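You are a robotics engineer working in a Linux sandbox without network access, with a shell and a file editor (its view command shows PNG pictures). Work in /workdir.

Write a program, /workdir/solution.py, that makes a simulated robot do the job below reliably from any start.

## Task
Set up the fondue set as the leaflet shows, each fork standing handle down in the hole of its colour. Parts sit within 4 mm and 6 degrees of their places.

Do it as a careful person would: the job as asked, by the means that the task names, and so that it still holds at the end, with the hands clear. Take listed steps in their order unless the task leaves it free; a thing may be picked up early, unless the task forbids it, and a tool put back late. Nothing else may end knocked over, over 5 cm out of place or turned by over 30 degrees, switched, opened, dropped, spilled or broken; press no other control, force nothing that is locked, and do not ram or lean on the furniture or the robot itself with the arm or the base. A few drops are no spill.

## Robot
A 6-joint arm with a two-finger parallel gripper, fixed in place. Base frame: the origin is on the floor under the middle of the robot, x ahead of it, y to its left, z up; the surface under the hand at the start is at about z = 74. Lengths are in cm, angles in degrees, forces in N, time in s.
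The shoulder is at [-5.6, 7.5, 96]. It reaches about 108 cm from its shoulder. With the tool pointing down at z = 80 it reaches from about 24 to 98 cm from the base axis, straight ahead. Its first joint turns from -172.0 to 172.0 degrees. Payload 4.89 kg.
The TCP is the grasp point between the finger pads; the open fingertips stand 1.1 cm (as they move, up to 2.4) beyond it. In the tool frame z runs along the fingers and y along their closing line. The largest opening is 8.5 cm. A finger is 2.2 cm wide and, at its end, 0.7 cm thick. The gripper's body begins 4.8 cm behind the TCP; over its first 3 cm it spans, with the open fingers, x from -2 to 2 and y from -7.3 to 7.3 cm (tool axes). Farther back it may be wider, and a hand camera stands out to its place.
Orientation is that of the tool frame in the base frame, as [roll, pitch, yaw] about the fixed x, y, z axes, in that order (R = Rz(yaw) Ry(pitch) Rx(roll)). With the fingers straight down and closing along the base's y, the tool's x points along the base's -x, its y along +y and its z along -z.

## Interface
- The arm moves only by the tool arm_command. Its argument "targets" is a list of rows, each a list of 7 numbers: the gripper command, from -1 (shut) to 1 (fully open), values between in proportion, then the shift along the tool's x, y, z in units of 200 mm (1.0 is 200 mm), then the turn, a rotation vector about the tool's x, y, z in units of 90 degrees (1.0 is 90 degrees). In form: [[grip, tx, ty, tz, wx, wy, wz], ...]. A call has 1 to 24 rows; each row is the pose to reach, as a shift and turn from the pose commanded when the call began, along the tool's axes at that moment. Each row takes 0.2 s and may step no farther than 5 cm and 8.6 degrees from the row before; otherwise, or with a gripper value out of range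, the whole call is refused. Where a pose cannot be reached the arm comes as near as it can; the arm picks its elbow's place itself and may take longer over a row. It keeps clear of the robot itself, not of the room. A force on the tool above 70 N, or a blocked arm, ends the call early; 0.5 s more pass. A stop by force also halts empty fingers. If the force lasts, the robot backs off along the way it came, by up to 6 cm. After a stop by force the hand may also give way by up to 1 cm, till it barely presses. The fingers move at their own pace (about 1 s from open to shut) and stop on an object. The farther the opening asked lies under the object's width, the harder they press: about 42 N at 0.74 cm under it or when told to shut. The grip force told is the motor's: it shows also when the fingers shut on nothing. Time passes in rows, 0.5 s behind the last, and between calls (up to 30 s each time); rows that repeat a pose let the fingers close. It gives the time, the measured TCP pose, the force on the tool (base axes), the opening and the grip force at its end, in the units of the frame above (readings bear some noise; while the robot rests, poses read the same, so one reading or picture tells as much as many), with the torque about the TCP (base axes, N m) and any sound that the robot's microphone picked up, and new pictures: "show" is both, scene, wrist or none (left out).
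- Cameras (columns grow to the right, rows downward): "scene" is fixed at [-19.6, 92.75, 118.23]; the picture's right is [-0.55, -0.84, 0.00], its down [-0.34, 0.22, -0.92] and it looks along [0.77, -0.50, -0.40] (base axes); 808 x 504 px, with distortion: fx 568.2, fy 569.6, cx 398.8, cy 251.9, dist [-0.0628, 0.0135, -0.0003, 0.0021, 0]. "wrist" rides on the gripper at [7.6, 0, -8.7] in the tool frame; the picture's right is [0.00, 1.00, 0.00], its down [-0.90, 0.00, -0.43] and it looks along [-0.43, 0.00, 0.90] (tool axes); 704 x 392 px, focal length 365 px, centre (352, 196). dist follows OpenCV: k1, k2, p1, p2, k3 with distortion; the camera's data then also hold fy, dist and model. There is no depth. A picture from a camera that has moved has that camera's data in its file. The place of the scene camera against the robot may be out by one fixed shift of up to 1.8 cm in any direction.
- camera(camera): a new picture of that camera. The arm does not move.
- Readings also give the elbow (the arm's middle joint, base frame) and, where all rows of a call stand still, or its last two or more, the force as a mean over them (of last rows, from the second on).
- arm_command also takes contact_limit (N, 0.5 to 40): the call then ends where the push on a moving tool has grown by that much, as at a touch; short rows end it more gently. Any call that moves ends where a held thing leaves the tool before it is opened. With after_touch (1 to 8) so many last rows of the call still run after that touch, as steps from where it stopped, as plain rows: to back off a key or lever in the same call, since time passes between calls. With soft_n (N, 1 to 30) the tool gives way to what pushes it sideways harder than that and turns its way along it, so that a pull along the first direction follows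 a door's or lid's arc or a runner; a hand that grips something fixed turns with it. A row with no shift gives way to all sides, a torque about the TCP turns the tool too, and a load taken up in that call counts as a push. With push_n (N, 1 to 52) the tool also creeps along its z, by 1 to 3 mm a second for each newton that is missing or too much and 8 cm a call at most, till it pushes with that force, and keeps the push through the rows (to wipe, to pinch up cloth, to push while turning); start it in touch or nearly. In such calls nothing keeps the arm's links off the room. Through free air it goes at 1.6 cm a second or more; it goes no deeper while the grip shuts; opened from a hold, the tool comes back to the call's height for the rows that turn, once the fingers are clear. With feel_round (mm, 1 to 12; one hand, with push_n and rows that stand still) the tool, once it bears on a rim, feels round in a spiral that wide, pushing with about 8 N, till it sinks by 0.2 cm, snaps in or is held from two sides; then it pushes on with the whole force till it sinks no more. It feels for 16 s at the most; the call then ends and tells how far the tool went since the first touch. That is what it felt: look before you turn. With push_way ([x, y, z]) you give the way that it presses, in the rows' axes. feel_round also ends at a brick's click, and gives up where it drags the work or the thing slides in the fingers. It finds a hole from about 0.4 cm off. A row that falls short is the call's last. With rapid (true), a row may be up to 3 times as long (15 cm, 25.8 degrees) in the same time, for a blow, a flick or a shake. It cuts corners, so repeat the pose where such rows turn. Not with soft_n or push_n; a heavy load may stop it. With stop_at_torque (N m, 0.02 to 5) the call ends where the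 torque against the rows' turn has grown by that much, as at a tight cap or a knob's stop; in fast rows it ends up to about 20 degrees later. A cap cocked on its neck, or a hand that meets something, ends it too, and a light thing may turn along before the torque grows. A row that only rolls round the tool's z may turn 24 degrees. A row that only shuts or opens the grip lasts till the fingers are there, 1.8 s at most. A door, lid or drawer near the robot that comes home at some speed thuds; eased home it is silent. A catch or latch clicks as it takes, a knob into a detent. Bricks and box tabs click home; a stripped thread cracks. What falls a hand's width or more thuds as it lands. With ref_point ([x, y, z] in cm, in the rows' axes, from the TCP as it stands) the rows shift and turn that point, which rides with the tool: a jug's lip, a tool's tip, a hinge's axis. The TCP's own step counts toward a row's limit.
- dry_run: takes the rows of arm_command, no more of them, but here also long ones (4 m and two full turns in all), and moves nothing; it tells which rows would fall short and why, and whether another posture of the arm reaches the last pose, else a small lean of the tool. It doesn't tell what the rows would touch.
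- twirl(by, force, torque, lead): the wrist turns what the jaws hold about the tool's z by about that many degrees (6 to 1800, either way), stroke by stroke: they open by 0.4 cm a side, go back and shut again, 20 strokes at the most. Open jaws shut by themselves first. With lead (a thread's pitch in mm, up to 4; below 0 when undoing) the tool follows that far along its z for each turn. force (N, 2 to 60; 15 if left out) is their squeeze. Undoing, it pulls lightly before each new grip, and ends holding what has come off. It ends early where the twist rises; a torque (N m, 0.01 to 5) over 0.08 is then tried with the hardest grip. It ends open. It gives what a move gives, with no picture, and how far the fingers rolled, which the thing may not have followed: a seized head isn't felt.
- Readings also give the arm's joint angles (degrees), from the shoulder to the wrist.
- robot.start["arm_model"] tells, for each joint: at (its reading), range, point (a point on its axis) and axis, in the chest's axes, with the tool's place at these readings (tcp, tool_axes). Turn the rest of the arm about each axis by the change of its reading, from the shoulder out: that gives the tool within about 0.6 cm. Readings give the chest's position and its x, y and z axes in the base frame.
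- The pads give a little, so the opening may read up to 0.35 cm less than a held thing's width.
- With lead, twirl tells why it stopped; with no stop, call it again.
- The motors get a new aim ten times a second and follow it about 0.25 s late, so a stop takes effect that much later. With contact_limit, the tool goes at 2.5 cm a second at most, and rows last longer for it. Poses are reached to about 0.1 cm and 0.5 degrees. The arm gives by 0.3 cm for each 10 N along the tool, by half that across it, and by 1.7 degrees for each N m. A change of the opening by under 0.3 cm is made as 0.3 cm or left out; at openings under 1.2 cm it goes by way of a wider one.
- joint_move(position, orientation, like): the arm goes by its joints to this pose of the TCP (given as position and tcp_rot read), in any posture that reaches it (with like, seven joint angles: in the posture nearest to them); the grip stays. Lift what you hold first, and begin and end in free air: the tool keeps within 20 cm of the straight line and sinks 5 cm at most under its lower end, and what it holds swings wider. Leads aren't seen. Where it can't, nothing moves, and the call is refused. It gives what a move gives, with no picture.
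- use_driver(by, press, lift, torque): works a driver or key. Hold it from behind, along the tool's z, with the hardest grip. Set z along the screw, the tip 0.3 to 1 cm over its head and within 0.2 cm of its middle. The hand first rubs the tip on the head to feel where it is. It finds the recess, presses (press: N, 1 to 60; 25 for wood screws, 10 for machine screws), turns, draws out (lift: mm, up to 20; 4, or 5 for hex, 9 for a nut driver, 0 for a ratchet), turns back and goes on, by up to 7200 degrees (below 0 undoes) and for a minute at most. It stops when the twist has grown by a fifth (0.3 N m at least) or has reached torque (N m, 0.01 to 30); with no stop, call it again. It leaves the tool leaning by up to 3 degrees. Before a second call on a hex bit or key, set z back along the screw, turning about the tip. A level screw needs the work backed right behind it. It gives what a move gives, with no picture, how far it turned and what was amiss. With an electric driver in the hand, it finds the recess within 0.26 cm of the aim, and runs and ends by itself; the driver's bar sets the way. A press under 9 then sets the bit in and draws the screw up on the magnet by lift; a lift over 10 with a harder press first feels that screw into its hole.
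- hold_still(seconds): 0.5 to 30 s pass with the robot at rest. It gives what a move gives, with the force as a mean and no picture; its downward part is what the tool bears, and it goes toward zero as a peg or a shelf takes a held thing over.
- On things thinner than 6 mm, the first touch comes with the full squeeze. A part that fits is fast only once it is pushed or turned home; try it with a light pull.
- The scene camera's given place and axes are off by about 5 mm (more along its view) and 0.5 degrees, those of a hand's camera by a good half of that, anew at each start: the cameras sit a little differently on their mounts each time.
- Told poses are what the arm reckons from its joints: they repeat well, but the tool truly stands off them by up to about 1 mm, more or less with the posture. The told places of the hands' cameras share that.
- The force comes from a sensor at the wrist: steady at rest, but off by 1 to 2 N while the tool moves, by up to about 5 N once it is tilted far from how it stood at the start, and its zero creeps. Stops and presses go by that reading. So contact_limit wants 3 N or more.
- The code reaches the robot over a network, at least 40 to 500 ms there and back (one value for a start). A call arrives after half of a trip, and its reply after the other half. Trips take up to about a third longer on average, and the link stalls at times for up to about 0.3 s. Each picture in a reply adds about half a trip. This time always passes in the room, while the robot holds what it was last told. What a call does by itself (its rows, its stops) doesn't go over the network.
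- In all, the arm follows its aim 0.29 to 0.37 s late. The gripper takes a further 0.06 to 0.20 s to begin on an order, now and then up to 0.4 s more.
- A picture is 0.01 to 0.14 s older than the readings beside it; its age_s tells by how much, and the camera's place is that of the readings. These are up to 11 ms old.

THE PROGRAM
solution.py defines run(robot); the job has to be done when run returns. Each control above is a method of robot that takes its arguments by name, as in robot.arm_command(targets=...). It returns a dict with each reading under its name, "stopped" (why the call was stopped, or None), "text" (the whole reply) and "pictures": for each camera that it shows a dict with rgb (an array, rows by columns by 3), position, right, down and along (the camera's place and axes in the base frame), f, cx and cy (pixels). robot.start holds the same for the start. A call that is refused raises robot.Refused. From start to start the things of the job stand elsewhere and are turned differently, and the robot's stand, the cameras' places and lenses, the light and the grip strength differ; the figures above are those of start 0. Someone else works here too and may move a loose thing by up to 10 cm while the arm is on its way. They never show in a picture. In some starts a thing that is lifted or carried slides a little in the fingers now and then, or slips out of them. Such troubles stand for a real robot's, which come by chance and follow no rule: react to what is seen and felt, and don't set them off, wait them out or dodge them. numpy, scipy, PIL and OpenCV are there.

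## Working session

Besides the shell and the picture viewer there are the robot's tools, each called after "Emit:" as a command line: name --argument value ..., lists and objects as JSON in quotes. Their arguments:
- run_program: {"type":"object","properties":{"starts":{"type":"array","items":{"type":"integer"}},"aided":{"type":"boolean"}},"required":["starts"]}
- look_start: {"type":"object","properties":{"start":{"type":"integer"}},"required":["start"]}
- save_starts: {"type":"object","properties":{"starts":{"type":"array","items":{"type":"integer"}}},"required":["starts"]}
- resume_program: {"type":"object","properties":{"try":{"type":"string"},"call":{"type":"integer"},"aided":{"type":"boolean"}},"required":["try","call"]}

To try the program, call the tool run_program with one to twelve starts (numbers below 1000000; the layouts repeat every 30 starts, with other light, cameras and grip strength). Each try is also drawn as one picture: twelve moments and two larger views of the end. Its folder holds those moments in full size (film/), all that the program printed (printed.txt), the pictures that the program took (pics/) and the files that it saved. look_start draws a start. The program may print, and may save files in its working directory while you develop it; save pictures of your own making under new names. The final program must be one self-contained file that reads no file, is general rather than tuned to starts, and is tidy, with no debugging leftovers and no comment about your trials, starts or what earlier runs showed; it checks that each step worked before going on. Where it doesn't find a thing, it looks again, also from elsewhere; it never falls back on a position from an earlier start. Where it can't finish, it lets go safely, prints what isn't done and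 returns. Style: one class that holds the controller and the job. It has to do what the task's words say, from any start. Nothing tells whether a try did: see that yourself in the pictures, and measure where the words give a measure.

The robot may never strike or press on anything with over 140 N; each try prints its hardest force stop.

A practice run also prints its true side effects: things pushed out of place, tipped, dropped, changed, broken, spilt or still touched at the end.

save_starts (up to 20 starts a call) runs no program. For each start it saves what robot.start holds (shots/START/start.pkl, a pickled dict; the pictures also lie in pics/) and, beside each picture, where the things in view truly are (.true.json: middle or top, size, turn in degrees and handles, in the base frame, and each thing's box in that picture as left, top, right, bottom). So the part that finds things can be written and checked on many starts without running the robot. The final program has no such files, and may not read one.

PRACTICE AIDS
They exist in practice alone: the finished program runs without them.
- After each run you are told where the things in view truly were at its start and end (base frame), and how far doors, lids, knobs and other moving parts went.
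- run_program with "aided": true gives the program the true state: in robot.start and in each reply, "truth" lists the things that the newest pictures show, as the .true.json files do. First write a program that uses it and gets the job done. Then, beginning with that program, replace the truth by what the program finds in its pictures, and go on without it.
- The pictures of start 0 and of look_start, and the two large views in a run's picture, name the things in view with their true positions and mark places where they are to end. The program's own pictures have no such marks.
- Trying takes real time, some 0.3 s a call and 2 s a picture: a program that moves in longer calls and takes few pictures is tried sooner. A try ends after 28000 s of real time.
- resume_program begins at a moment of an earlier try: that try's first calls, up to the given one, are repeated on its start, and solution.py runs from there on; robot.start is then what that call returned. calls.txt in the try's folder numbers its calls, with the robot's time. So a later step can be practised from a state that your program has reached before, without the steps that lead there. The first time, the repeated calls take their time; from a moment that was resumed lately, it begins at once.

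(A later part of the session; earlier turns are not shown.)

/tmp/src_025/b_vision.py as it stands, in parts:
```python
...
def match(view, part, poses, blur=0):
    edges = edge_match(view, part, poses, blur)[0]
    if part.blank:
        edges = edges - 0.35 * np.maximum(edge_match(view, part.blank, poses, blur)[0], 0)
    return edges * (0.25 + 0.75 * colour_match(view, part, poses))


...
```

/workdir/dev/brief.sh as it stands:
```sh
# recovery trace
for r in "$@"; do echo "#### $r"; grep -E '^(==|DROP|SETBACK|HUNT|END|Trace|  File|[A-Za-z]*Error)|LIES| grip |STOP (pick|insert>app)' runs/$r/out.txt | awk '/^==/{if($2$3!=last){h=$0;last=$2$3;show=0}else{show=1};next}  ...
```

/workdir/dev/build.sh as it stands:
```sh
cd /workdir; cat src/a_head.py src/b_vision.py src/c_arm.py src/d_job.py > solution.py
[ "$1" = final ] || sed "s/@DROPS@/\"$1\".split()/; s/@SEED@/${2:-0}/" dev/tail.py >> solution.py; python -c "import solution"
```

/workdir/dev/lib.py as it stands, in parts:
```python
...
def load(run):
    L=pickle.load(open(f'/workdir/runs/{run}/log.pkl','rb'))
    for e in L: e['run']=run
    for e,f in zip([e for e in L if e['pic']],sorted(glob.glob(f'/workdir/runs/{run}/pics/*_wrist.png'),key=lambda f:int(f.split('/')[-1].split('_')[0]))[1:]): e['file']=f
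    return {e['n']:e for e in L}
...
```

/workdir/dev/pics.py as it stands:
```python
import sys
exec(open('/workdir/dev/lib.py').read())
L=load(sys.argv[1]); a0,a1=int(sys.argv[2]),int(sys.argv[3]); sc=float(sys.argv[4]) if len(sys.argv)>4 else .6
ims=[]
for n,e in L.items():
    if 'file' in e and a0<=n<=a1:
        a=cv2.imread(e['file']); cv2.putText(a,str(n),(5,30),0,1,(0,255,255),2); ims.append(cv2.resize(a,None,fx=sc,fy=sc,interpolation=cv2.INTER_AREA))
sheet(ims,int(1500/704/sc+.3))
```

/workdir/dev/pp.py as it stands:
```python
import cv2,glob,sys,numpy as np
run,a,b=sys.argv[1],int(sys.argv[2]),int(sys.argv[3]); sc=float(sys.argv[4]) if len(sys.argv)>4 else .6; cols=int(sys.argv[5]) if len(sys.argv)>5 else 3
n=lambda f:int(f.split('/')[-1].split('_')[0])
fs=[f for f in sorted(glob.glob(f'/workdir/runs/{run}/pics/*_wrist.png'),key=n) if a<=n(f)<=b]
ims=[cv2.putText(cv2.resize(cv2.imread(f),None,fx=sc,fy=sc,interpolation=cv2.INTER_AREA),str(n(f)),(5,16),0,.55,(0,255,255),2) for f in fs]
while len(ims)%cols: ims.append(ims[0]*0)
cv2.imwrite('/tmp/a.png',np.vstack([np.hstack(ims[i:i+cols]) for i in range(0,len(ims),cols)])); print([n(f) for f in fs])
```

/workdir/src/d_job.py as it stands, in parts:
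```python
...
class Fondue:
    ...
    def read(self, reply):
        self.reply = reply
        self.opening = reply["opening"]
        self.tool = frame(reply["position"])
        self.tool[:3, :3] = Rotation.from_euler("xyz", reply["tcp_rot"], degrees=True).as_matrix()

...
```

View /tmp/b.png

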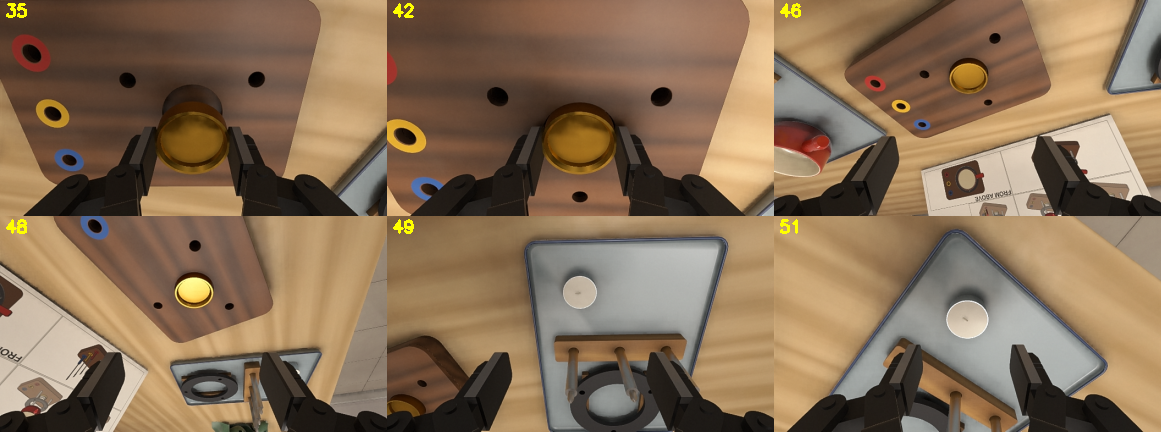

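View /tmp/a.png

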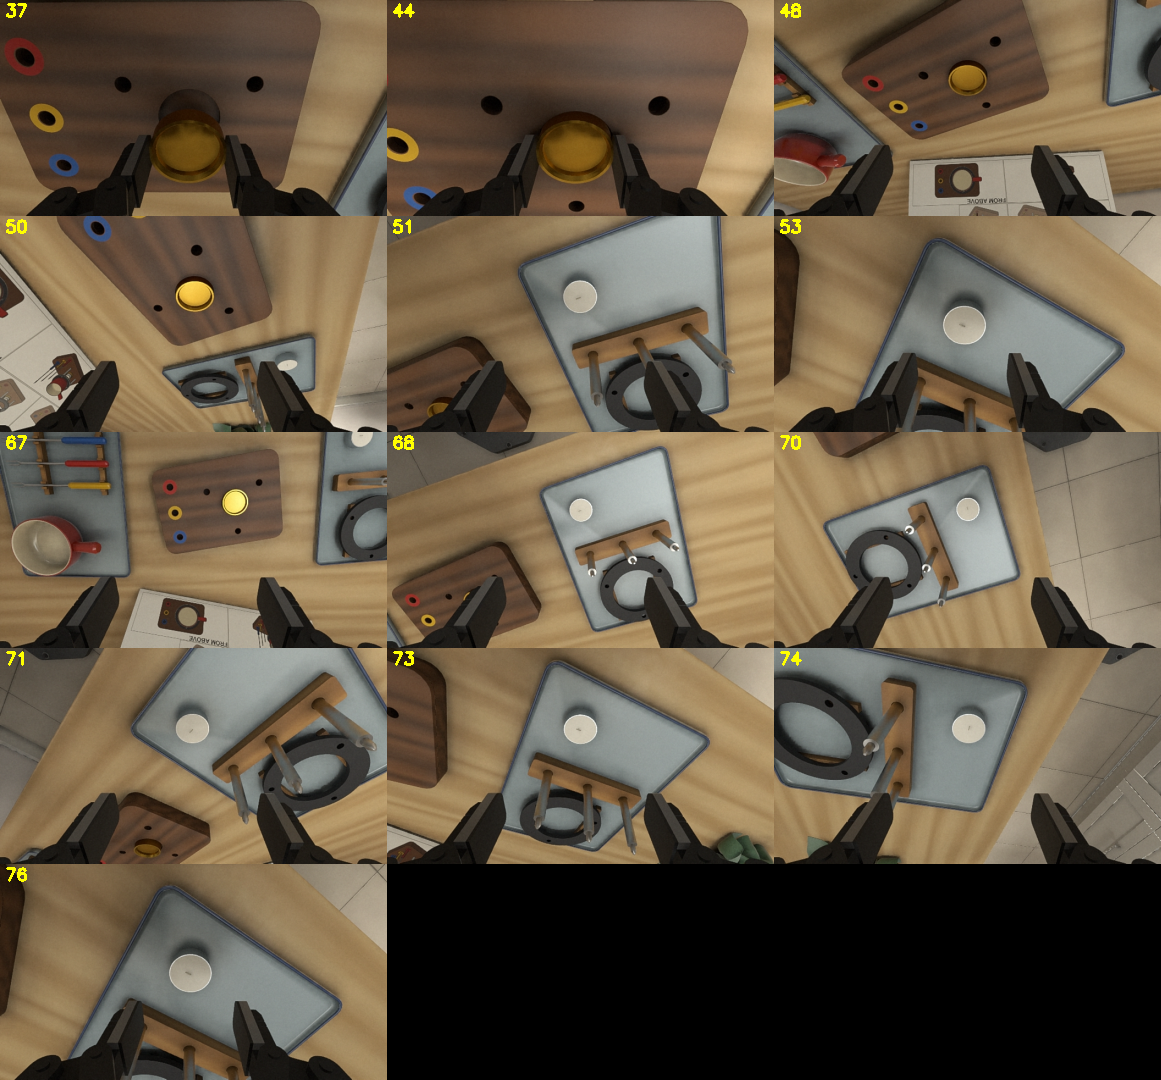

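```bash
cd /workdir && sh dev/build.sh
```

```text
(no output)
```

Emit:
run_program --starts '[217,220]' --aided true

```text
start 217: the program ran to its end; ended at 646 s after 219 calls; force stops 0; side effects: none; picture: runs/027_start217/film.png
truly, at the start (base frame, cm): fondue board middle [43.1, 47.1, 75.4], turned -35.0 degrees; stand leg middle [12.4, 74.1, 79.4], turned -55.0 degrees; stand leg middle [15.8, 69.2, 79.4], turned -55.0 degrees; stand leg middle [19.2, 64.2, 79.4], turned -55.0 degrees; candle cup middle [6.4, 68.7, 75.2], turned -55.0 degrees; tea light middle [12.1, 60.5, 75.2], turned -55.0 degrees; pot ring middle [24.0, 74.9, 75.7], turned -55.0 degrees; fondue pot middle [66.9, 27.8, 77.6], turned -35.0 degrees; red fondue fork middle [57.9, 15.2, 76.0], turned 147.0 degrees; yellow fondue fork middle [60.1, 18.5, 76.0], turned 147.0 degrees; blue fondue fork middle [55.6, 11.9, 76.0], turned 147.0 degrees; burner tray middle [17.4, 70.3, 75.0], turned -55.0 degrees
truly, at the end (base frame, cm): fondue board middle [43.1, 47.1, 75.4], turned -35.0 degrees; stand leg middle [43.1, 43.6, 79.6], turned -70.0 degrees; stand leg middle [44.0, 53.6, 79.6], turned -85.0 degrees; stand leg middle [34.8, 49.4, 79.6], turned -98.0 degrees; candle cup middle [40.6, 48.8, 77.0], turned -91.0 degrees; tea light middle [40.6, 48.8, 77.9], turned -76.0 degrees; pot ring middle [40.6, 48.9, 83.8], turned -36.0 degrees; fondue pot middle [38.6, 50.2, 86.6], turned -36.0 degrees; red fondue fork middle [47.4, 37.9, 84.2], turned 144.0 degrees; yellow fondue fork middle [50.3, 42.0, 84.2], turned 145.0 degrees; blue fondue fork middle [53.1, 46.0, 84.2], turned 145.0 degrees; pot tray middle [62.9, 22.1, 75.1], turned -35.0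 degrees; fondue set leaflet middle [62.0, 71.1, 87.3], turned -35.0 degrees
The fondue set is set up.

start 220: the program ran to its end; ended at 725 s after 232 calls; force stops 0; side effects: none; picture: runs/027_start220/film.png
truly, at the start (base frame, cm): fondue board middle [43.7, 44.1, 75.4], turned -39.0 degrees; stand leg middle [15.1, 68.6, 79.4], turned -44.0 degrees; stand leg middle [19.4, 64.5, 79.4], turned -44.0 degrees; stand leg middle [23.8, 60.3, 79.4], turned -44.0 degrees; candle cup middle [10.3, 62.1, 75.2], turned -44.0 degrees; tea light middle [17.5, 55.2, 75.2], turned -44.0 degrees; pot ring middle [26.4, 71.7, 75.7], turned -44.0 degrees; fondue pot middle [70.1, 25.6, 77.6], turned -50.0 degrees; red fondue fork middle [58.1, 15.8, 76.0], turned 132.0 degrees; yellow fondue fork middle [61.1, 18.4, 76.0], turned 132.0 degrees; blue fondue fork middle [55.0, 13.2, 76.0], turned 132.0 degrees; burner tray middle [20.8, 65.9, 75.0], turned -44.0 degrees
truly, at the end (base frame, cm): fondue board middle [43.7, 44.1, 75.4], turned -39.0 degrees; stand leg middle [43.4, 40.5, 79.6], turned -59.0 degrees; stand leg middle [45.0, 50.5, 79.6], turned -89.0 degrees; stand leg middle [35.6, 46.8, 79.6], turned -104.0 degrees; candle cup middle [41.4, 45.9, 77.0], turned -69.0 degrees; tea light middle [41.3, 46.0, 77.9], turned -67.0 degrees; pot ring middle [41.4, 45.9, 83.8], turned -39.0 degrees; fondue pot middle [39.4, 47.3, 86.6], turned -36.0 degrees; red fondue fork middle [47.4, 34.7, 84.2], turned 141.0 degrees; yellow fondue fork middle [50.6, 38.5, 84.2], turned 141.0 degrees; blue fondue fork middle [53.7, 42.4, 84.2], turned 140.0 degrees; pot tray middle [64.7, 21.1, 75.1], turned -50.0 degrees; fondue set leaflet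 middle [68.0, 66.7, 87.3], turned -61.0 degrees
candle cup: it slipped out of the fingers
The fondue set is set up.
```

```bash
cd /workdir && cat > /tmp/op.py <<'E'
exec(open('/workdir/dev/lib.py').read())
import os,collections
for r in ('027_start217','027_start220'):
    L=load(r); print(r)
    for n,d in L.items():
        if d['cur'] in ('tea light','candle cup') and 'seated' not in d['where'] and 'gaze' not in d['where']: print(n,d['cur'],d['where'],np.array(d['position']),d['opening'],d['finger_force'],d['force'],d['stopped'] and d['stopped'][:60])
S=collections.defaultdict(list)
for r in sorted(glob.glob('runs/01[2-8]*')+glob.glob('runs/02[0-47]*')):
    r=os.path.basename(r)
    if not os.path.exists(f'runs/{r}/log.pkl'): continue
    L=load(r)
    for n,d in L.items():
        if d['held'] and d['where'].endswith('pick') and n-1 in L: S[d['held'].split()[-1] if 'leg' not in d['held'] else 'leg'].append((L[n-1]['opening'],L[n-1]['finger_force'],d['opening']))
for k,v in S.items(): v=np.array(v); print(k,len(v),np.quantile(v,(0,.05,.5,.95,1),axis=0).T)
E
python /tmp/op.py
```

```text
027_start217
16 candle cup pick>travel [ 6.42 68.69 82.82] 6.85 0.1 [0.1, -0.1, 0.2] None
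17 candle cup pick [ 6.33 68.91 82.5 ] 6.85 0.1 [-0.2, -0.4, -0.7] None
18 candle cup pick [ 6.26 68.87 77.07] 6.85 0.1 [-0.2, 0.1, -0.6] None
19 candle cup pick>settle [ 6.37 68.85 76.99] 6.85 0.1 [-0.7, 0.2, -0.3] None
20 candle cup pick [ 6.37 68.85 77.  ] 4.8 30.7 [-0.8, 0.5, -0.1] None
21 candle cup pick [ 6.37 68.83 80.97] 4.8 29.8 [-0.2, 0.7, -1.9] None
22 candle cup insert>approach>carry [35.37 54.06 82.83] 4.8 30.4 [0.2, -0.3, -1.4] None
23 candle cup insert>approach>carry [40.63 49.02 82.72] 4.8 30.5 [-0.1, 0.3, -1.6] None
24 candle cup insert [40.6  48.87 82.47] 4.8 30.7 [-0.2, 0.0, -0.8] None
25 candle cup insert>settle [40.72 48.95 80.3 ] 4.8 30.4 [0.5, -0.2, -0.9] None
26 candle cup insert>settle [40.59 48.89 80.29] 4.8 30.5 [-0.3, -0.2, -1.3] None
27 candle cup insert>settle [40.61 48.91 80.33] 4.8 29.9 [-0.2, 0.0, -1.6] None
28 candle cup insert [40.64 48.92 78.99] 4.8 30.5 [0.2, 0.0, -0.3] stopped in row 13: the force on the tool changed by as much 
29 candle cup release [40.64 48.92 78.99] 6.2 0.0 [0.2, 0.1, -0.5] None
30 candle cup release [40.77 49.05 84.99] 6.2 0.1 [-0.5, -0.4, -0.8] None
34 tea light pick>travel [12.1  60.6  83.72] 5.8 0.0 [-0.2, 0.3, -0.7] None
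35 tea light pick [12.1  60.6  83.19] 5.8 0.0 [0.6, 0.5, -1.1] None
36 tea light pick [12.04 60.54 77.7 ] 5.8 0.1 [-0.2, 0.2, -0.5] None
37 tea light pick>settle [12.06 60.65 77.73] 5.8 0.0 [-0.4, -0.8, -0.4] None
38 tea light pick [12.06 60.64 77.74] 3.75 11.6 [-0.4, -0.7, -0.3] None
39 tea light pick [12.04 60.61 81.71] 3.75 11.6 [0.2, -0.1, -1.2] None
40 tea light insert>approach>carry [40.66 49.12 84.1 ] 3.75 11.8 [0.4, 0.3, -0.7] None
41 tea light insert [40.6  48.95 84.32] 3.75 11.6 [0.1, -0.2, -0.8] None
42 tea light insert>settle [40.68 48.89 82.08] 3.75 11.0 [0.4, 0.0, -0.3] None
43 tea light insert>settle [40.68 48.89 82.09] 3.75 12.4 [0.2, 0.4, -0.3] None
44 tea light insert>settle [40.59 48.91 82.05] 3.75 11.7 [0.4, -0.1, -0.6] None
45 tea light insert>settle [40.58 48.91 82.05] 3.75 11.8 [0.9, 0.3, -1.0] None
46 tea light insert [40.65 48.92 80.44] 3.75 12.1 [1.5, -0.3, -0.9] stopped in row 15: the force on the tool changed by as much 
47 tea light release [40.65 48.92 80.45] 5.21 0.1 [1.3, -0.6, -0.7] None
48 tea light release [40.62 48.92 86.44] 5.21 0.2 [0.4, -0.9, -1.4] None
027_start220
16 candle cup pick>travel [10.32 62.22 83.4 ] 6.84 0.0 [0.7, -0.7, 0.5] None
17 candle cup pick [10.27 62.11 82.83] 6.84 0.0 [0.4, 0.1, 0.2] None
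18 candle cup pick [10.31 62.23 77.3 ] 6.84 0.1 [-0.7, -0.7, -0.1] None
19 candle cup pick>settle [10.28 62.16 77.39] 6.84 0.0 [0.8, -0.5, 0.0] None
20 candle cup pick>settle [10.28 62.2  77.33] 6.84 0.2 [0.5, -0.2, 0.2] None
21 candle cup pick [10.29 62.21 77.35] 4.75 19.5 [0.4, -0.2, 0.3] None
22 candle cup pick [10.29 62.17 81.06] 4.0 0.1 [-0.2, 0.0, 0.1] stopped in row 5: the held thing left the tool; the commande
23 candle cup recover>release [10.29 62.17 81.06] 6.84 0.0 [-0.3, 0.1, -0.2] None
24 candle cup recover>release [10.28 62.14 87.07] 6.84 0.1 [-0.8, 0.0, 0.1] None
31 candle cup pick>travel [10.31 62.26 83.41] 6.84 0.0 [-0.3, -0.3, -0.3] None
32 candle cup pick [10.29 62.2  82.83] 6.84 0.0 [0.1, 0.0, 0.5] None
33 candle cup pick [10.26 62.17 77.36] 6.84 0.0 [0.6, -0.2, 0.9] None
34 candle cup pick>settle [10.26 62.16 77.38] 6.84 0.0 [0.1, -0.7, -0.1] None
35 candle cup pick [10.26 62.16 77.38] 4.75 19.6 [0.3, -1.1, 0.3] None
36 candle cup pick [10.26 62.17 81.41] 4.75 19.5 [0.1, -1.1, -1.1] None
37 candle cup insert>approach>carry [41.39 45.98 82.68] 4.75 19.2 [0.9, -0.3, -0.6] None
38 candle cup insert>approach>carry [41.36 45.98 82.76] 4.75 19.7 [1.0, -0.5, -0.9] None
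39 candle cup insert [41.25 45.91 82.84] 4.75 19.9 [0.3, -0.2, -1.0] None
40 candle cup insert>settle [41.37 45.99 80.61] 4.75 20.3 [0.5, -0.3, -0.6] None
41 candle cup insert [41.38 46.01 79.17] 4.75 19.1 [0.6, 0.0, -0.4] stopped in row 14: the force on the tool changed by as much 
42 candle cup release [41.38 46.   79.17] 6.2 0.1 [0.7, -0.5, -0.3] None
43 candle cup release [41.38 46.   85.15] 6.2 0.1 [0.2, -1.3, -0.9] None
50 tea light pick>travel [17.55 55.23 83.73] 5.81 0.0 [-0.2, 0.1, 0.8] None
51 tea light pick [17.54 55.23 83.11] 5.81 0.0 [-0.1, -0.8, 0.7] None
52 tea light pick [17.5  55.33 77.71] 5.81 0.0 [0.4, -0.5, 0.7] None
53 tea light pick>settle [17.61 55.31 77.7 ] 5.81 0.0 [0.7, -0.7, 0.3] None
54 tea light pick>settle [17.56 55.23 77.61] 5.81 0.1 [0.2, -0.4, 0.6] None
55 tea light pick>settle [17.51 55.32 77.69] 5.81 0.2 [-0.1, -1.1, 0.7] None
56 tea light pick>settle [17.51 55.32 77.7 ] 5.81 0.1 [0.5, -1.4, 1.2] None
57 tea light pick [17.51 55.32 77.7 ] 3.76 7.6 [0.3, -1.1, 1.1] None
58 tea light pick [17.48 55.27 81.68] 3.76 7.8 [-0.3, -0.3, -0.8] None
59 tea light insert>approach>carry [41.36 45.9  84.13] 3.76 7.3 [0.2, 0.0, 0.3] None
60 tea light insert [41.36 45.98 84.21] 3.76 7.2 [0.1, -0.4, 0.0] None
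61 tea light insert>settle [41.38 45.99 81.99] 3.76 7.8 [-0.1, -1.1, 0.6] None
62 tea light insert>settle [41.38 45.99 81.99] 3.76 7.7 [0.0, -1.1, 1.2] None
63 tea light insert>settle [41.28 45.92 81.98] 3.76 7.4 [-0.3, -0.6, 1.2] None
64 tea light insert>settle [41.3  46.04 81.97] 3.76 8.0 [-0.1, -0.6, 0.2] None
65 tea light insert [41.34 46.03 80.23] 3.76 8.4 [0.4, 0.1, 0.0] stopped in row 16: the force on the tool changed by as much 
66 tea light release [41.35 46.04 80.26] 5.19 0.0 [0.3, 0.0, 0.1] None
67 tea light release [41.31 45.91 86.33] 5.19 0.1 [0.4, -0.9, -0.1] None
cup 42 [[ 4.71  4.72  4.76  4.81  4.81]
 [19.3  19.62 27.25 39.89 40.1 ]
 [ 3.72  4.71  4.76  4.81  4.81]]
light 38 [[ 3.71  3.72  3.76  3.77  3.77]
 [ 6.8   7.54 10.65 15.03 18.7 ]
 [ 3.71  3.72  3.76  3.77  3.77]]
leg 109 [[ 1.15  1.19  1.2   1.21  1.21]
 [19.6  21.64 29.7  42.98 44.3 ]
 [ 0.61  1.18  1.2   1.21  1.21]]
ring 38 [[ 2.51  2.51  2.52  2.53  2.55]
 [19.3  23.38 29.95 42.48 44.4 ]
 [ 0.    2.51  2.52  2.53  2.55]]
pot 36 [[ 0.45  0.59  0.6   0.61  0.61]
 [19.6  22.93 29.45 42.   43.9 ]
 [ 0.45  0.59  0.6   0.61  0.61]]
fork 104 [[ 1.12  1.12  1.16  1.17  1.23]
 [18.9  22.36 29.9  43.32 44.1 ]
 [ 1.12  1.12  1.16  1.17  1.23]]
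```

```bash
cd /workdir && python dev/pp.py 025_start217 49 80 0.55 3; sed -n 33,56p runs/025_start217/calls.txt | tr '\n' ';'
```

```text
[49, 51, 61, 63, 64, 66, 67, 69, 70]
33 115.2 s arm_command;34 120.3 s arm_command;35 125.4 s arm_command;36 126.9 s arm_command;37 131.6 s arm_command;38 132.9 s arm_command;39 134.2 s arm_command;40 136.6 s arm_command;41 138.7 s arm_command;42 140.4 s arm_command;43 144.8 s arm_command;44 148.9 s arm_command;45 153.0 s arm_command;46 159.8 s arm_command;47 164.3 s arm_command;48 169.1 s arm_command;49 182.1 s arm_command;50 183.7 s arm_command;51 188.4 s arm_command;52 189.7 s arm_command;53 191.0 s arm_command;54 192.4 s arm_command;55 194.7 s arm_command;56 196.6 s arm_command;
```

View /tmp/a.png

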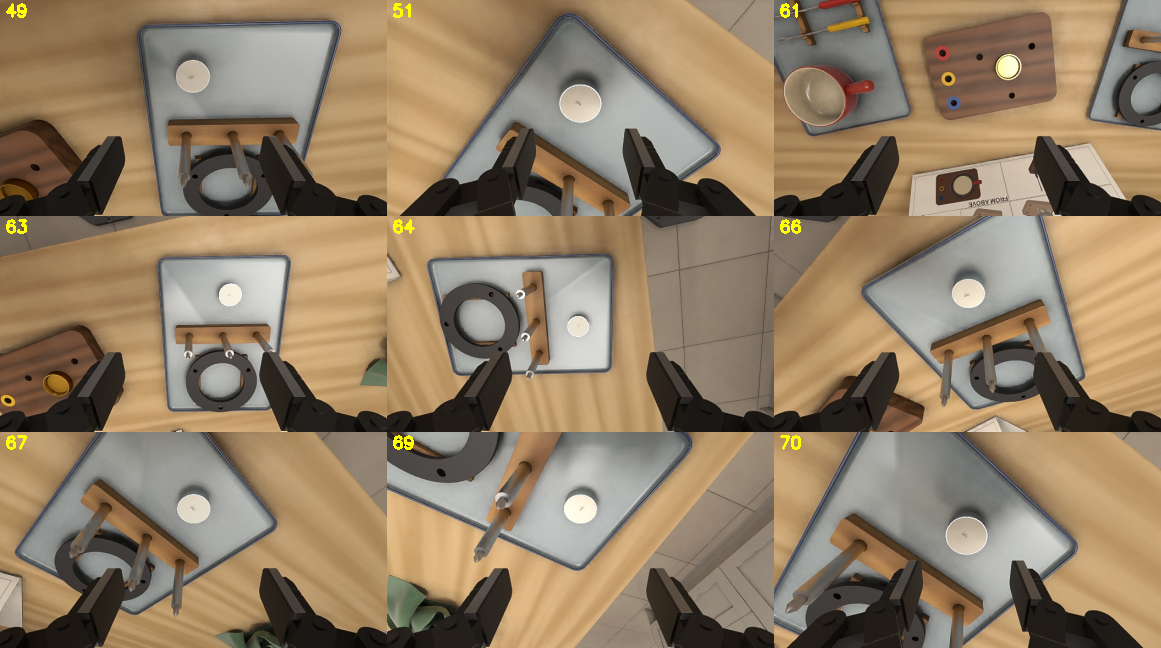

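```bash
cd /workdir && sh dev/build.sh "fork leg" 3
```

```text
(no output)
```

Emit:
run_program --starts '[6,8,24]' --aided true

```text
start 6: the program ran to its end; ended at 2123 s after 491 calls; force stops 0; side effects: none; picture: runs/028_start6/film.png
truly, at the start (base frame, cm): fondue board middle [62.6, 47.4, 75.4], turned -31.0 degrees; stand leg middle [33.9, 71.2, 79.4], turned -48.0 degrees; stand leg middle [37.9, 66.7, 79.4], turned -48.0 degrees; stand leg middle [41.9, 62.3, 79.4], turned -48.0 degrees; candle cup middle [28.6, 65.2, 75.2], turned -48.0 degrees; tea light middle [35.2, 57.7, 75.2], turned -48.0 degrees; pot ring middle [45.3, 73.4, 75.7], turned -48.0 degrees; fondue pot middle [85.3, 29.2, 77.6], turned -42.0 degrees; red fondue fork middle [74.8, 17.8, 76.0], turned 140.0 degrees; yellow fondue fork middle [77.5, 20.8, 76.0], turned 140.0 degrees; blue fondue fork middle [72.2, 14.8, 76.0], turned 140.0 degrees; burner tray middle [39.4, 68.1, 75.0], turned -48.0 degrees
truly, at the end (base frame, cm): fondue board middle [62.9, 47.7, 75.4], turned -32.0 degrees; stand leg middle [63.1, 44.2, 79.6], turned -124.0 degrees; stand leg middle [63.4, 54.3, 79.6], turned -20.0 degrees; stand leg middle [54.5, 49.5, 79.6], turned -23.0 degrees; candle cup middle [60.3, 49.3, 77.0], turned -50.0 degrees; tea light middle [60.4, 49.4, 77.9], turned -44.0 degrees; pot ring middle [60.3, 49.3, 83.8], turned -32.0 degrees; fondue pot middle [58.3, 50.6, 86.6], turned -32.0 degrees; red fondue fork middle [67.8, 38.8, 84.2], turned -122.0 degrees; yellow fondue fork middle [70.4, 43.1, 84.2], turned 147.0 degrees; blue fondue fork middle [73.0, 47.3, 84.2], turned 175.0 degrees; pot tray middle [80.7, 24.1, 75.1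], turned -42.0 degrees; fondue set leaflet middle [84.4, 68.5, 87.3], turned -49.0 degrees
leg 1: it slipped out of the fingers
leg 1: it can't be stood up in this grip
leg 2: it slipped out of the fingers
leg 2: it can't be stood up in this grip
leg 3: it slipped out of the fingers
leg 1: it is no longer where it was seen
leg 1: the fingers met something
blue fork: it slipped out of the fingers
yellow fork: it slipped out of the fingers
red fork: it slipped out of the fingers
The fondue set is set up.

start 8: the program ran to its end; ended at 1812 s after 324 calls; force stops 0; side effects: fondue leg2 on the floor; picture: runs/028_start8/film.png
truly, at the start (base frame, cm): fondue board middle [55.6, 47.0, 75.4], turned -16.0 degrees; stand leg middle [24.5, 72.3, 79.4], turned -39.0 degrees; stand leg middle [29.2, 68.6, 79.4], turned -39.0 degrees; stand leg middle [33.9, 64.8, 79.4], turned -39.0 degrees; candle cup middle [20.3, 65.5, 75.2], turned -39.0 degrees; tea light middle [28.1, 59.2, 75.2], turned -39.0 degrees; pot ring middle [35.5, 76.4, 75.7], turned -39.0 degrees; fondue pot middle [83.1, 28.8, 77.6], turned -48.0 degrees; red fondue fork middle [71.4, 18.6, 76.0], turned 134.0 degrees; yellow fondue fork middle [74.4, 21.3, 76.0], turned 134.0 degrees; blue fondue fork middle [68.4, 16.0, 76.0], turned 134.0 degrees; burner tray middle [30.5, 70.1, 75.0], turned -39.0 degrees
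truly, at the end (base frame, cm): fondue board middle [55.6, 47.0, 75.4], turned -16.0 degrees; stand leg middle [56.8, 43.6, 79.6], turned -43.0 degrees; stand leg middle [54.3, 53.4, 79.6], turned -102.0 degrees; candle cup middle [52.7, 47.8, 77.0], turned -41.0 degrees; tea light middle [52.7, 47.7, 77.9], turned -25.0 degrees; pot ring middle [35.5, 76.4, 75.7], turned -39.0 degrees; fondue pot middle [83.1, 28.8, 77.6], turned -48.0 degrees; red fondue fork middle [71.4, 18.6, 76.0], turned 134.0 degrees; yellow fondue fork middle [74.4, 21.3, 76.0], turned 134.0 degrees; blue fondue fork middle [68.4, 16.0, 76.0], turned 134.0 degrees; pot tray middle [77.8, 24.2, 75.1], turned -48.0 degrees; fondue set leaflet middle [79.5, 75.8, 87.3], turned -43.0 degrees
leg 1: it slipped out of the fingers
leg 1: the fingers did not close on it
leg 2: it slipped out of the fingers
leg 2: it can't be stood up in this grip
leg 3: it slipped out of the fingers
leg 1: the fingers met something
leg 1: the fingers met something
leg 1: it lies so that it can't be gripped
leg 1: it lies so that it can't be gripped
leg 1: it lies so that it can't be gripped
leg 1: it lies so that it can't be gripped
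Not done: leg 1, ring, pot, blue fork, yellow fork, red fork

start 24: the program ran to its end; ended at 1167 s after 345 calls; force stops 0; side effects: none; picture: runs/028_start24/film.png
truly, at the start (base frame, cm): fondue board middle [36.8, 45.1, 75.4], turned -53.0 degrees; stand leg middle [7.7, 68.7, 79.4], turned -34.0 degrees; stand leg middle [12.7, 65.3, 79.4], turned -34.0 degrees; stand leg middle [17.7, 62.0, 79.4], turned -34.0 degrees; candle cup middle [4.1, 61.4, 75.2], turned -34.0 degrees; tea light middle [12.5, 55.9, 75.2], turned -34.0 degrees; pot ring middle [18.3, 73.7, 75.7], turned -34.0 degrees; fondue pot middle [64.0, 25.2, 77.6], turned -50.0 degrees; red fondue fork middle [52.0, 15.4, 76.0], turned 132.0 degrees; yellow fondue fork middle [55.1, 18.0, 76.0], turned 132.0 degrees; blue fondue fork middle [49.0, 12.8, 76.0], turned 132.0 degrees; burner tray middle [13.8, 67.0, 75.0], turned -34.0 degrees
truly, at the end (base frame, cm): fondue board middle [36.8, 45.1, 75.4], turned -53.0 degrees; stand leg middle [35.7, 41.7, 79.6], turned -86.0 degrees; stand leg middle [39.7, 51.0, 79.6], turned 16.0 degrees; stand leg middle [29.7, 49.8, 79.6], turned -155.0 degrees; candle cup middle [35.1, 47.5, 77.0], turned -88.0 degrees; tea light middle [35.0, 47.5, 77.9], turned -72.0 degrees; pot ring middle [35.1, 47.5, 83.8], turned -54.0 degrees; fondue pot middle [33.6, 49.5, 86.6], turned -54.0 degrees; red fondue fork middle [38.1, 35.0, 84.2], turned 37.0 degrees; yellow fondue fork middle [42.1, 38.0, 84.2], turned -10.0 degrees; blue fondue fork middle [46.1, 41.1, 84.2], turned -98.0 degrees; pot tray middle [59.1, 20.9, 75.1], turned -50.0 degrees; fondue set leaflet middle [59.6, 67.6, 87.3], turned -41.0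 degrees
leg 1: it slipped out of the fingers
leg 2: it slipped out of the fingers
leg 3: it slipped out of the fingers
blue fork: it slipped out of the fingers
blue fork: the fingers met something
yellow fork: it slipped out of the fingers
red fork: it slipped out of the fingers
The fondue set is set up.
```

```bash
cd /workdir && sh dev/brief.sh 028_start8 | cut -c1-190 | head -90; cat > /tmp/lf.py <<'E'
exec(open('/workdir/dev/lib.py').read())
L=load(sys.argv[1]); last=None
for n,d in L.items():
    for t in d.get('truth',[]):
        if 'leaflet' in t['name']:
            c=(t['centre'],t['yaw'])
            if c!=last: print(n,d['where'],c,t['size'],t.get('tilt'))
            last=c
E
python /tmp/lf.py 028_start8
```

```text
#### 028_start8
== leg 1 t 140.9 # 49
SETBACK leg 1 #57 carry it slipped out of the fingers
 LIES [(([-19.6, -26.6, -76.1]), 90)]
HUNT #65 [45.45 49.66 75.95] 0.22 [] err [ 17.83 -21.63 0.66] lean 10.6/0 yaw 90.7/-39.0 lean 11 to 101 18s
HUNT #69 [73.88 75.91 76.03] 0.29 [0.43] err [36.57 4.18 -0.26] lean 5.7/0 yaw -88.3/-39.0 lean 6 to -139 19s
HUNT #72 [31.05 69.73 75.93] 0.19 [0.46] err [ 1.91 -0.98 0.88] lean 139.6/0 yaw 158.7/-39.0 lean 140 to -21 18s
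HUNT #76 [76.39 58.56 76.03] 0.43 [0.36 0.55 0.41] err [ 48.47 -10.49 -4.29] lean 95.1/0 yaw 133.2/-39.0 lean 95 to -47 19s
HUNT #80 [61.96 20.69 78.9 ] 0.38 [0.4 0.52] err [ 33.13 -49.41 -4.61] lean 96.1/0 yaw 128.9/-39.0 lean 96 to -51 18s
HUNT #84 [28.45 73.55 75.92] 0.29 [0.43] err [-0.94 5.3 -4.77] lean 89.6/0 yaw -120.6/-39.0 lean 90 to 59 19s
HUNT #88 [26.01 80.41 75.96] 0.24 [0.57] err [ 4.39 12.01 -5.1 ] lean 89.9/0 yaw 47.5/-39.0 lean 90 to -133 18s
HUNT #92 [-14.45 83.49 75.95] 0.23 [] err [-37.83 6.17 0.69] lean 12.0/0 yaw -62.4/-39.0 lean 12 to -74 19s
 #92 grip hand [121. 30. 1.] in part [1.4 0.1 6.4] rel 66
SETBACK leg 1 #101 pick the fingers did not close on it
== leg 2 t 481.5 # 103
SETBACK leg 2 #111 carry it slipped out of the fingers
 LIES [(([-10.4, 18.7, -2.1]), 90), (([-19.6, -26.6, -76.1]), 90)]
HUNT #119 [47.84 68.05 75.94] 0.63 [0.52 0.66 0.69] err [ 0.16 -0.3 -0.03] lean 86.2/90 yaw 10.0/-81.0 lean 86 to -170 17s
 #119 grip hand [10. 21. -0.] in part [1.4 0. 6.5] rel 65
 #122 STOP pick  10: the force on the tool changed b [46.72 68.15 76.5 ] F [-0.4, 0.8, 1.6] op 3.2
SETBACK leg 2 #127 gauge>check_hold it can't be stood up in this grip
== leg 3 t 600.9 # 133
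SETBACK leg 3 #143 carry it slipped out of the fingers
 LIES [(([-32. , 6.1, -1.7]), 90), (([-19.6, -26.6, -76.1]), 90)]
== leg 1 t 644.3 # 148
HUNT #154 [87.83 77.99 75.93] 0.31 [0.38 0.42] err [29.58 35.5 -1.27] lean 9.5/0 yaw -106.4/-43.0 lean 9 to -79 18s
HUNT #158 [84.89 73.49 79.04] 0.32 [] err [24.46 25.67 5.21] lean 11.1/0 yaw 17.0/-43.0 lean 11 to 35 18s
HUNT #162 [65.16 49.89 78.78] 0.18 [0.53] err [ 7.83 0.38 -1.63] lean 11.8/0 yaw -82.6/-43.0 lean 12 to -35 17s
HUNT #166 [78.8 60.59 75.98] 0.51 [0.52 0.58 0.52] err [21.81 17.36 -4.78] lean 88.4/0 yaw -43.9/-43.0 lean 88 to 136 16s
 #166 grip hand [-32. 23. 0.] in part [ 1.4 -0.1 6.4] rel 66
 #170 STOP pick  7: the force on the tool changed by [76.95 62.18 78.04] F [-0.4, 1.4, 0.4] op 3.25
SETBACK leg 1 #170 pick the fingers met something
 LIES [(([-32. , 6. , -1.7]), 90), (([-19.6, -26.6, -76.1]), 90)]
HUNT #178 [64.89 44.95 78.99] 0.23 [0.93] err [ 8.3 4.87 10.51] lean 49.1/0 yaw -20.0/-43.0 lean 49 to 160 18s
HUNT #181 [65.07 49.93 78.77] 0.21 [0.82] err [10.58 6.62 8.08] lean 50.7/0 yaw -28.2/-43.0 lean 51 to 152 16s
HUNT #184 [65.64 75.85 75.88] 0.43 [0.45 0.48] err [ 9.54 31.39 -4.11] lean 107.1/0 yaw 132.9/-43.0 lean 107 to -47 18s
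HUNT #188 [80.22 61.71 75.99] 0.50 [0.49 0.56 0.57] err [23.37 18.32 -4.87] lean 91.7/0 yaw -43.8/-43.0 lean 92 to 136 18s
 #188 grip hand [-32. 27. -0.] in part [ 1.4 -0.1 6.4] rel 66
 #191 STOP pick REACH 3 (row 3: joint 3 at its end (1 is at the shoulder); short by 1.4 cm and 0.0 degrees) joints allow a [76.95 62.93 79.61] F [-0.4, 1.9, 1.1] op 3.16
 #192 STOP pick REACH 5 (row 5: joint 3 at its end (1 is at the shoulder); short by 0.4 cm and 0.0 degrees) joints allow a [77.51 62.76 78.89] F [-2.7, 0.5, 4.1] op 3.16
SETBACK leg 1 #192 pick the fingers met something
== leg 2 t 949.4 # 194
HUNT #200 [25.5 63.45 75.93] 0.71 [0.65 0.69 0.81] err [ 0.1 0.04 -0.01] lean 89.4/90 yaw 33.1/124.0 lean 89 to -147 17s
 #200 grip hand [33. 24. -0.] in part [1.4 0. 6.5] rel 65
 #203 STOP pick  10: the force on the tool changed b [22.56 61.78 76.96] F [0.2, 1.0, 2.6] op 3.25
== leg 1 t 1054.6 # 219
HUNT #225 [65.09 49.87 78.81] 0.19 [] err [6.92 0.82 0.42] lean 7.2/0 yaw 20.7/-43.0 lean 7 to -170 18s
HUNT #229 [64.99 44.88 79.06] 0.30 [0.56] err [ 0.06 -0. -1.33] lean 5.8/0 yaw -176.8/-43.0 lean 6 to 90 19s
HUNT #233 [80.46 61.78 76.03] 0.49 [0.52 0.55 0.53] err [26.54 8.05 -4.58] lean 91.4/0 yaw 136.2/-102.0 lean 91 to -44 18s
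HUNT #237 [32.12 69.03 75.92] 0.25 [] err [-23.85 16.22 -1.22] lean 11.9/0 yaw 104.4/-102.0 lean 12 to -145 19s
HUNT #241 [64.19 22.28 78.88] 0.36 [0.4 0.42] err [ 5.45 -24.47 -4.44] lean 86.9/0 yaw 129.6/-43.0 lean 87 to -50 17s
SETBACK leg 1 #241 pick>grip_for it lies so that it can't be gripped
 LIES [(([-19.6, -26.6, -76.2]), 90)]
HUNT #249 [64.9 44.95 79.04] 0.19 [0.46] err [4.15 0.39 4.49] lean 5.5/0 yaw -148.5/-43.0 lean 5 to -137 17s
HUNT #252 [65.09 49.92 79.02] 0.24 [0.88] err [10.94 -2.06 10.33] lean 50.1/0 yaw -28.1/-102.0 lean 50 to 152 16s
HUNT #255 [73.63 83.75 75.98] 0.30 [0.8] err [17.56 30.78 -1.61] lean 51.8/0 yaw 26.3/-102.0 lean 52 to -154 17s
HUNT #259 [65.71 76.07 75.95] 0.39 [0.39 0.46] err [12.12 21.77 -4.2 ] lean 103.7/0 yaw 131.6/-102.0 lean 104 to -48 17s
HUNT #263 [80.48 61.8 75.95] 0.51 [0.48 0.58 0.56] err [26.57 8.08 -4.63] lean 87.0/0 yaw 133.8/-102.0 lean 87 to -46 16s
SETBACK leg 1 #263 pick>grip_for it lies so that it can't be gripped
== leg 1 t 1431.8 # 271
HUNT #277 [66.07 49.02 78.84] 0.23 [0.49] err [ 7.12 -1.02 5.18] lean 6.3/0 yaw 118.0/-102.0 lean 6 to 115 17s
HUNT #280 [65.71 76.06 75.92] 0.40 [0.41 0.42] err [12.12 21.98 -4.34] lean 102.0/0 yaw 129.9/-102.0 lean 102 to -50 18s
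HUNT #284 [73.48 83.84 76. ] 0.28 [] err [15.21 27.22 5.87] lean 9.3/0 yaw 18.6/-102.0 lean 9 to 30 18s
HUNT #288 [80.46 61.83 76.01] 0.49 [0.51 0.54 0.54] err [26.72 7.91 -4.63] lean 90.8/0 yaw 135.8/-102.0 lean 91 to -44 17s
HUNT #292 [30.75 70.22 75.98] 0.27 [0.37] err [-24.55 16.87 -1.62] lean 11.8/0 yaw -28.8/-102.0 lean 12 to -148 17s
SETBACK leg 1 #292 pick>grip_for it lies so that it can't be gripped
 LIES [(([-19.6, -26.6, -76.1]), 90)]
HUNT #300 [65.08 49.96 79.03] 0.25 [0.88] err [11.37 6.08 7.6 ] lean 50.8/0 yaw -29.7/-43.0 lean 51 to 150 17s
HUNT #304 [64.95 44.91 79.02] 0.24 [] err [ 5.49 -0.13 17.09] lean 10.4/0 yaw -42.7/-43.0 lean 10 to 6 16s
HUNT #307 [65.73 75.97 75.95] 0.42 [0.41 0.52] err [12.13 21.87 -4.29] lean 103.0/0 yaw 131.2/-102.0 lean 103 to -49 17s
HUNT #311 [80.45 61.85 75.96] 0.49 [0.47 0.55 0.57] err [26.6 8.04 -4.64] lean 85.9/0 yaw 133.0/-102.0 lean 86 to -47 17s
HUNT #315 [31.91 69.24 75.93] 0.26 [] err [-23.8 16.13 -1.06] lean 11.8/0 yaw 149.0/-102.0 lean 12 to -152 18s
SETBACK leg 1 #315 pick>grip_for it lies so that it can't be gripped
== leg 3 t 1799.2 # 320
END t 1812.4 calls 324 cpu 742.669115462
2 prepare>calibrate>gaze>travel ([77.5, 72.9, 87.3], -49.0) [42.0, 19.3, 26.5] 0
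95 pick ([77.7, 73.4, 87.3], -47.0) [42.0, 19.3, 26.5] 0
96 pick ([78.3, 74.7, 87.3], -45.0) [42.0, 19.3, 26.5] 0
169 pick ([78.7, 75.0, 87.3], -45.0) [42.0, 19.3, 26.5] 0
170 pick ([79.4, 75.7, 87.3], -44.0) [42.0, 19.3, 26.5] 0
192 pick ([79.5, 75.8, 87.3], -43.0) [42.0, 19.3, 26.5] 0
```

View /workdir/runs/028_start8/film.png

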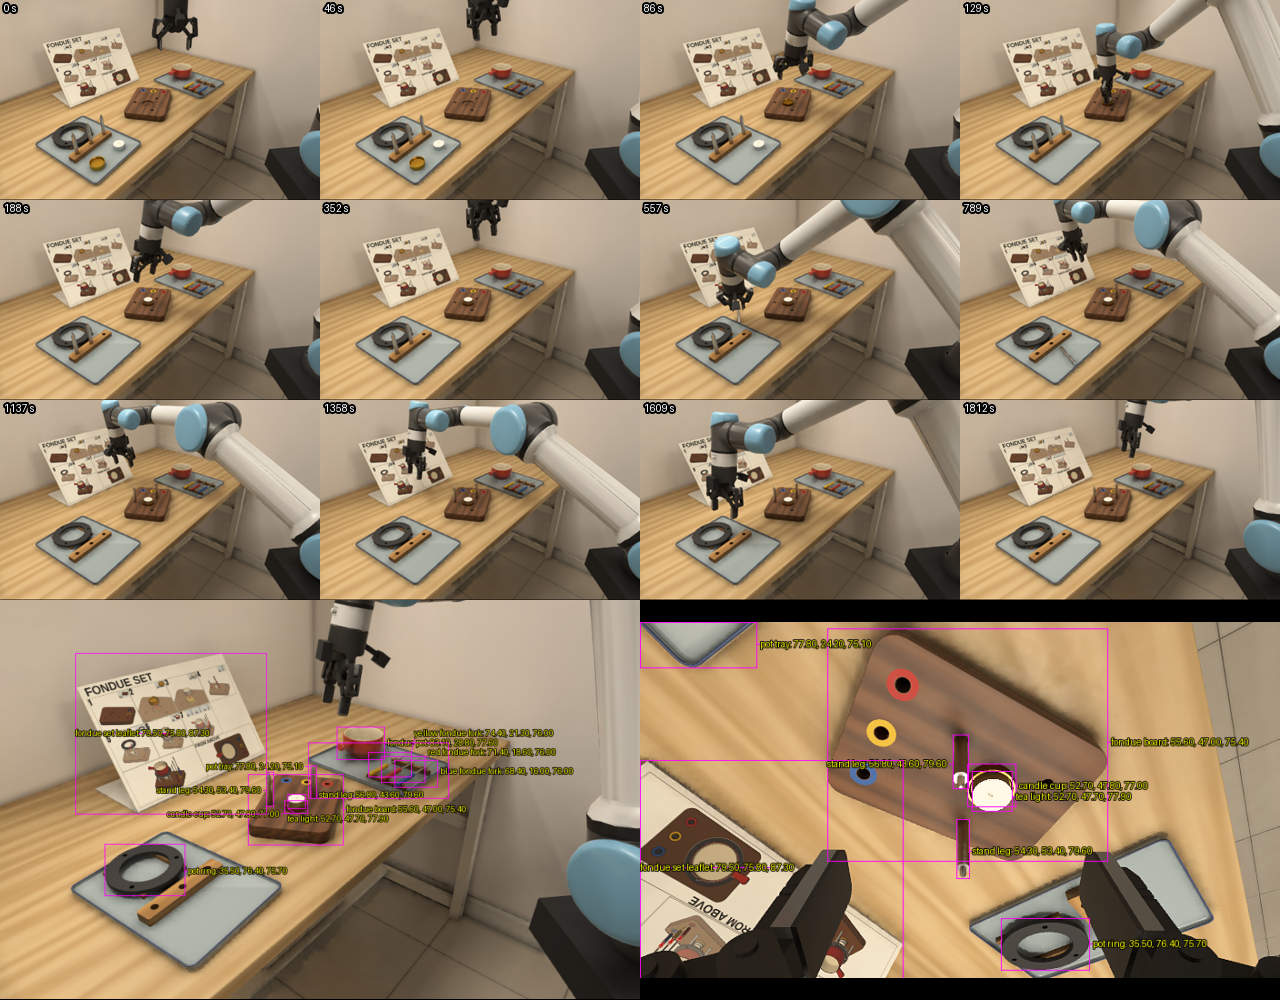

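```bash
cd /workdir && cat > /tmp/hs.py <<'E'
import glob,re,numpy as np,collections
T=collections.defaultdict(list);F=collections.defaultdict(list)
for f in sorted(glob.glob('runs/01[5-8]*/out.txt')+glob.glob('runs/02*/out.txt')):
    cur=''
    for l in open(f):
        if l.startswith('=='): cur=l.split(' t ')[0][3:]; cur='leg' if 'leg' in cur else cur.split()[-1]
        m=re.match(r'HUNT #(\d+) \[.*?\] ([\d.]+) \[.*?\] err \[(.*?)\]',l)
        if m:
            e=np.linalg.norm([float(x) for x in m[3].split()]); (T if e<1.5 else F)[cur].append((float(m[2]),f.split('/')[1]+'#'+m[1]))
for k in T:
    print(k,'true',sorted(round(a,2) for a,b in T[k])); print('   low',[x for x in sorted(T[k])[:4]]); print('   false',sorted(F[k])[-12:])
E
python /tmp/hs.py; python dev/pics.py 028_start8 163 166
```

```text
leg true [0.3, 0.41, 0.47, 0.47, 0.55, 0.57, 0.57, 0.57, 0.58, 0.58, 0.59, 0.59, 0.59, 0.6, 0.62, 0.63, 0.63, 0.63, 0.63, 0.63, 0.64, 0.65, 0.65, 0.65, 0.66, 0.67, 0.67, 0.68, 0.68, 0.69, 0.7, 0.71, 0.72, 0.72, 0.74, 0.74, 0.74, 0.74, 0.74, 0.76, 0.78, 0.81, 0.83]
   low [(0.3, '028_start8#229'), (0.41, '028_start6#172'), (0.47, '015_start18#149'), (0.47, '016_start18#183')]
   false [(0.44, '028_start6#200'), (0.44, '028_start6#204'), (0.46, '028_start6#184'), (0.48, '015_start2#210'), (0.49, '028_start8#233'), (0.49, '028_start8#288'), (0.49, '028_start8#311'), (0.5, '028_start8#188'), (0.51, '028_start8#166'), (0.51, '028_start8#263'), (0.53, '015_start2#239'), (0.53, '028_start6#140')]
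ring true [0.77, 0.82, 0.82, 0.84, 0.85, 0.85, 0.86, 0.86, 0.87, 0.88, 0.89, 0.89]
   low [(0.77, '022_start3#272'), (0.82, '015_start2#282'), (0.82, '022_start14#271'), (0.84, '016_start18#225')]
   false []
pot true [0.76, 0.83, 0.85, 0.9, 0.91, 0.91, 0.92, 0.93, 0.93, 0.94]
   low [(0.76, '017_start22#202'), (0.83, '020_start105#163'), (0.85, '023_start22#212'), (0.9, '015_start2#318')]
   false [(0.36, '016_start19#281'), (0.44, '016_start19#260'), (0.47, '016_start19#275'), (0.51, '016_start19#257'), (0.72, '016_start19#284'), (0.78, '017_start22#191'), (0.86, '017_start22#194'), (0.87, '017_start24#233'), (0.87, '017_start24#249'), (0.88, '017_start24#225'), (0.88, '017_start24#241'), (0.89, '017_start24#217')]
fork true [0.49, 0.51, 0.52, 0.53, 0.53, 0.53, 0.54, 0.54, 0.54, 0.54, 0.55, 0.55, 0.58, 0.58, 0.59, 0.59, 0.6, 0.63, 0.64, 0.64, 0.65, 0.65, 0.66, 0.66, 0.67, 0.67, 0.67, 0.67, 0.68, 0.68, 0.68, 0.68, 0.69, 0.69, 0.69, 0.69, 0.69, 0.69, 0.7, 0.7, 0.7, 0.7, 0.7, 0.71, 0.72, 0.72, 0.73, 0.73, 0.74, 0.74, 0.74, 0.75, 0.75, 0.75, 0.76, 0.8, 0.81]
   low [(0.49, '022_start3#383'), (0.51, '017_start22#289'), (0.52, '017_start22#317'), (0.53, '022_start14#458')]
   false [(0.17, '022_start3#480'), (0.2, '022_start14#462')]
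cup true [0.79, 0.82, 0.89, 0.89, 0.91, 0.92, 0.92, 0.94, 0.94, 0.94, 0.94, 0.95, 0.95, 0.95]
   low [(0.79, '016_start18#38'), (0.82, '022_start3#32'), (0.89, '018_start26#29'), (0.89, '022_start14#37')]
   false []
light true [0.47, 0.56, 0.58, 0.89, 0.9, 0.9, 0.92, 0.92, 0.92, 0.94, 0.95, 0.95, 0.96]
   low [(0.47, '017_start21#63'), (0.56, '017_start21#66'), (0.58, '017_start21#74'), (0.89, '017_start21#96')]
   false []
```

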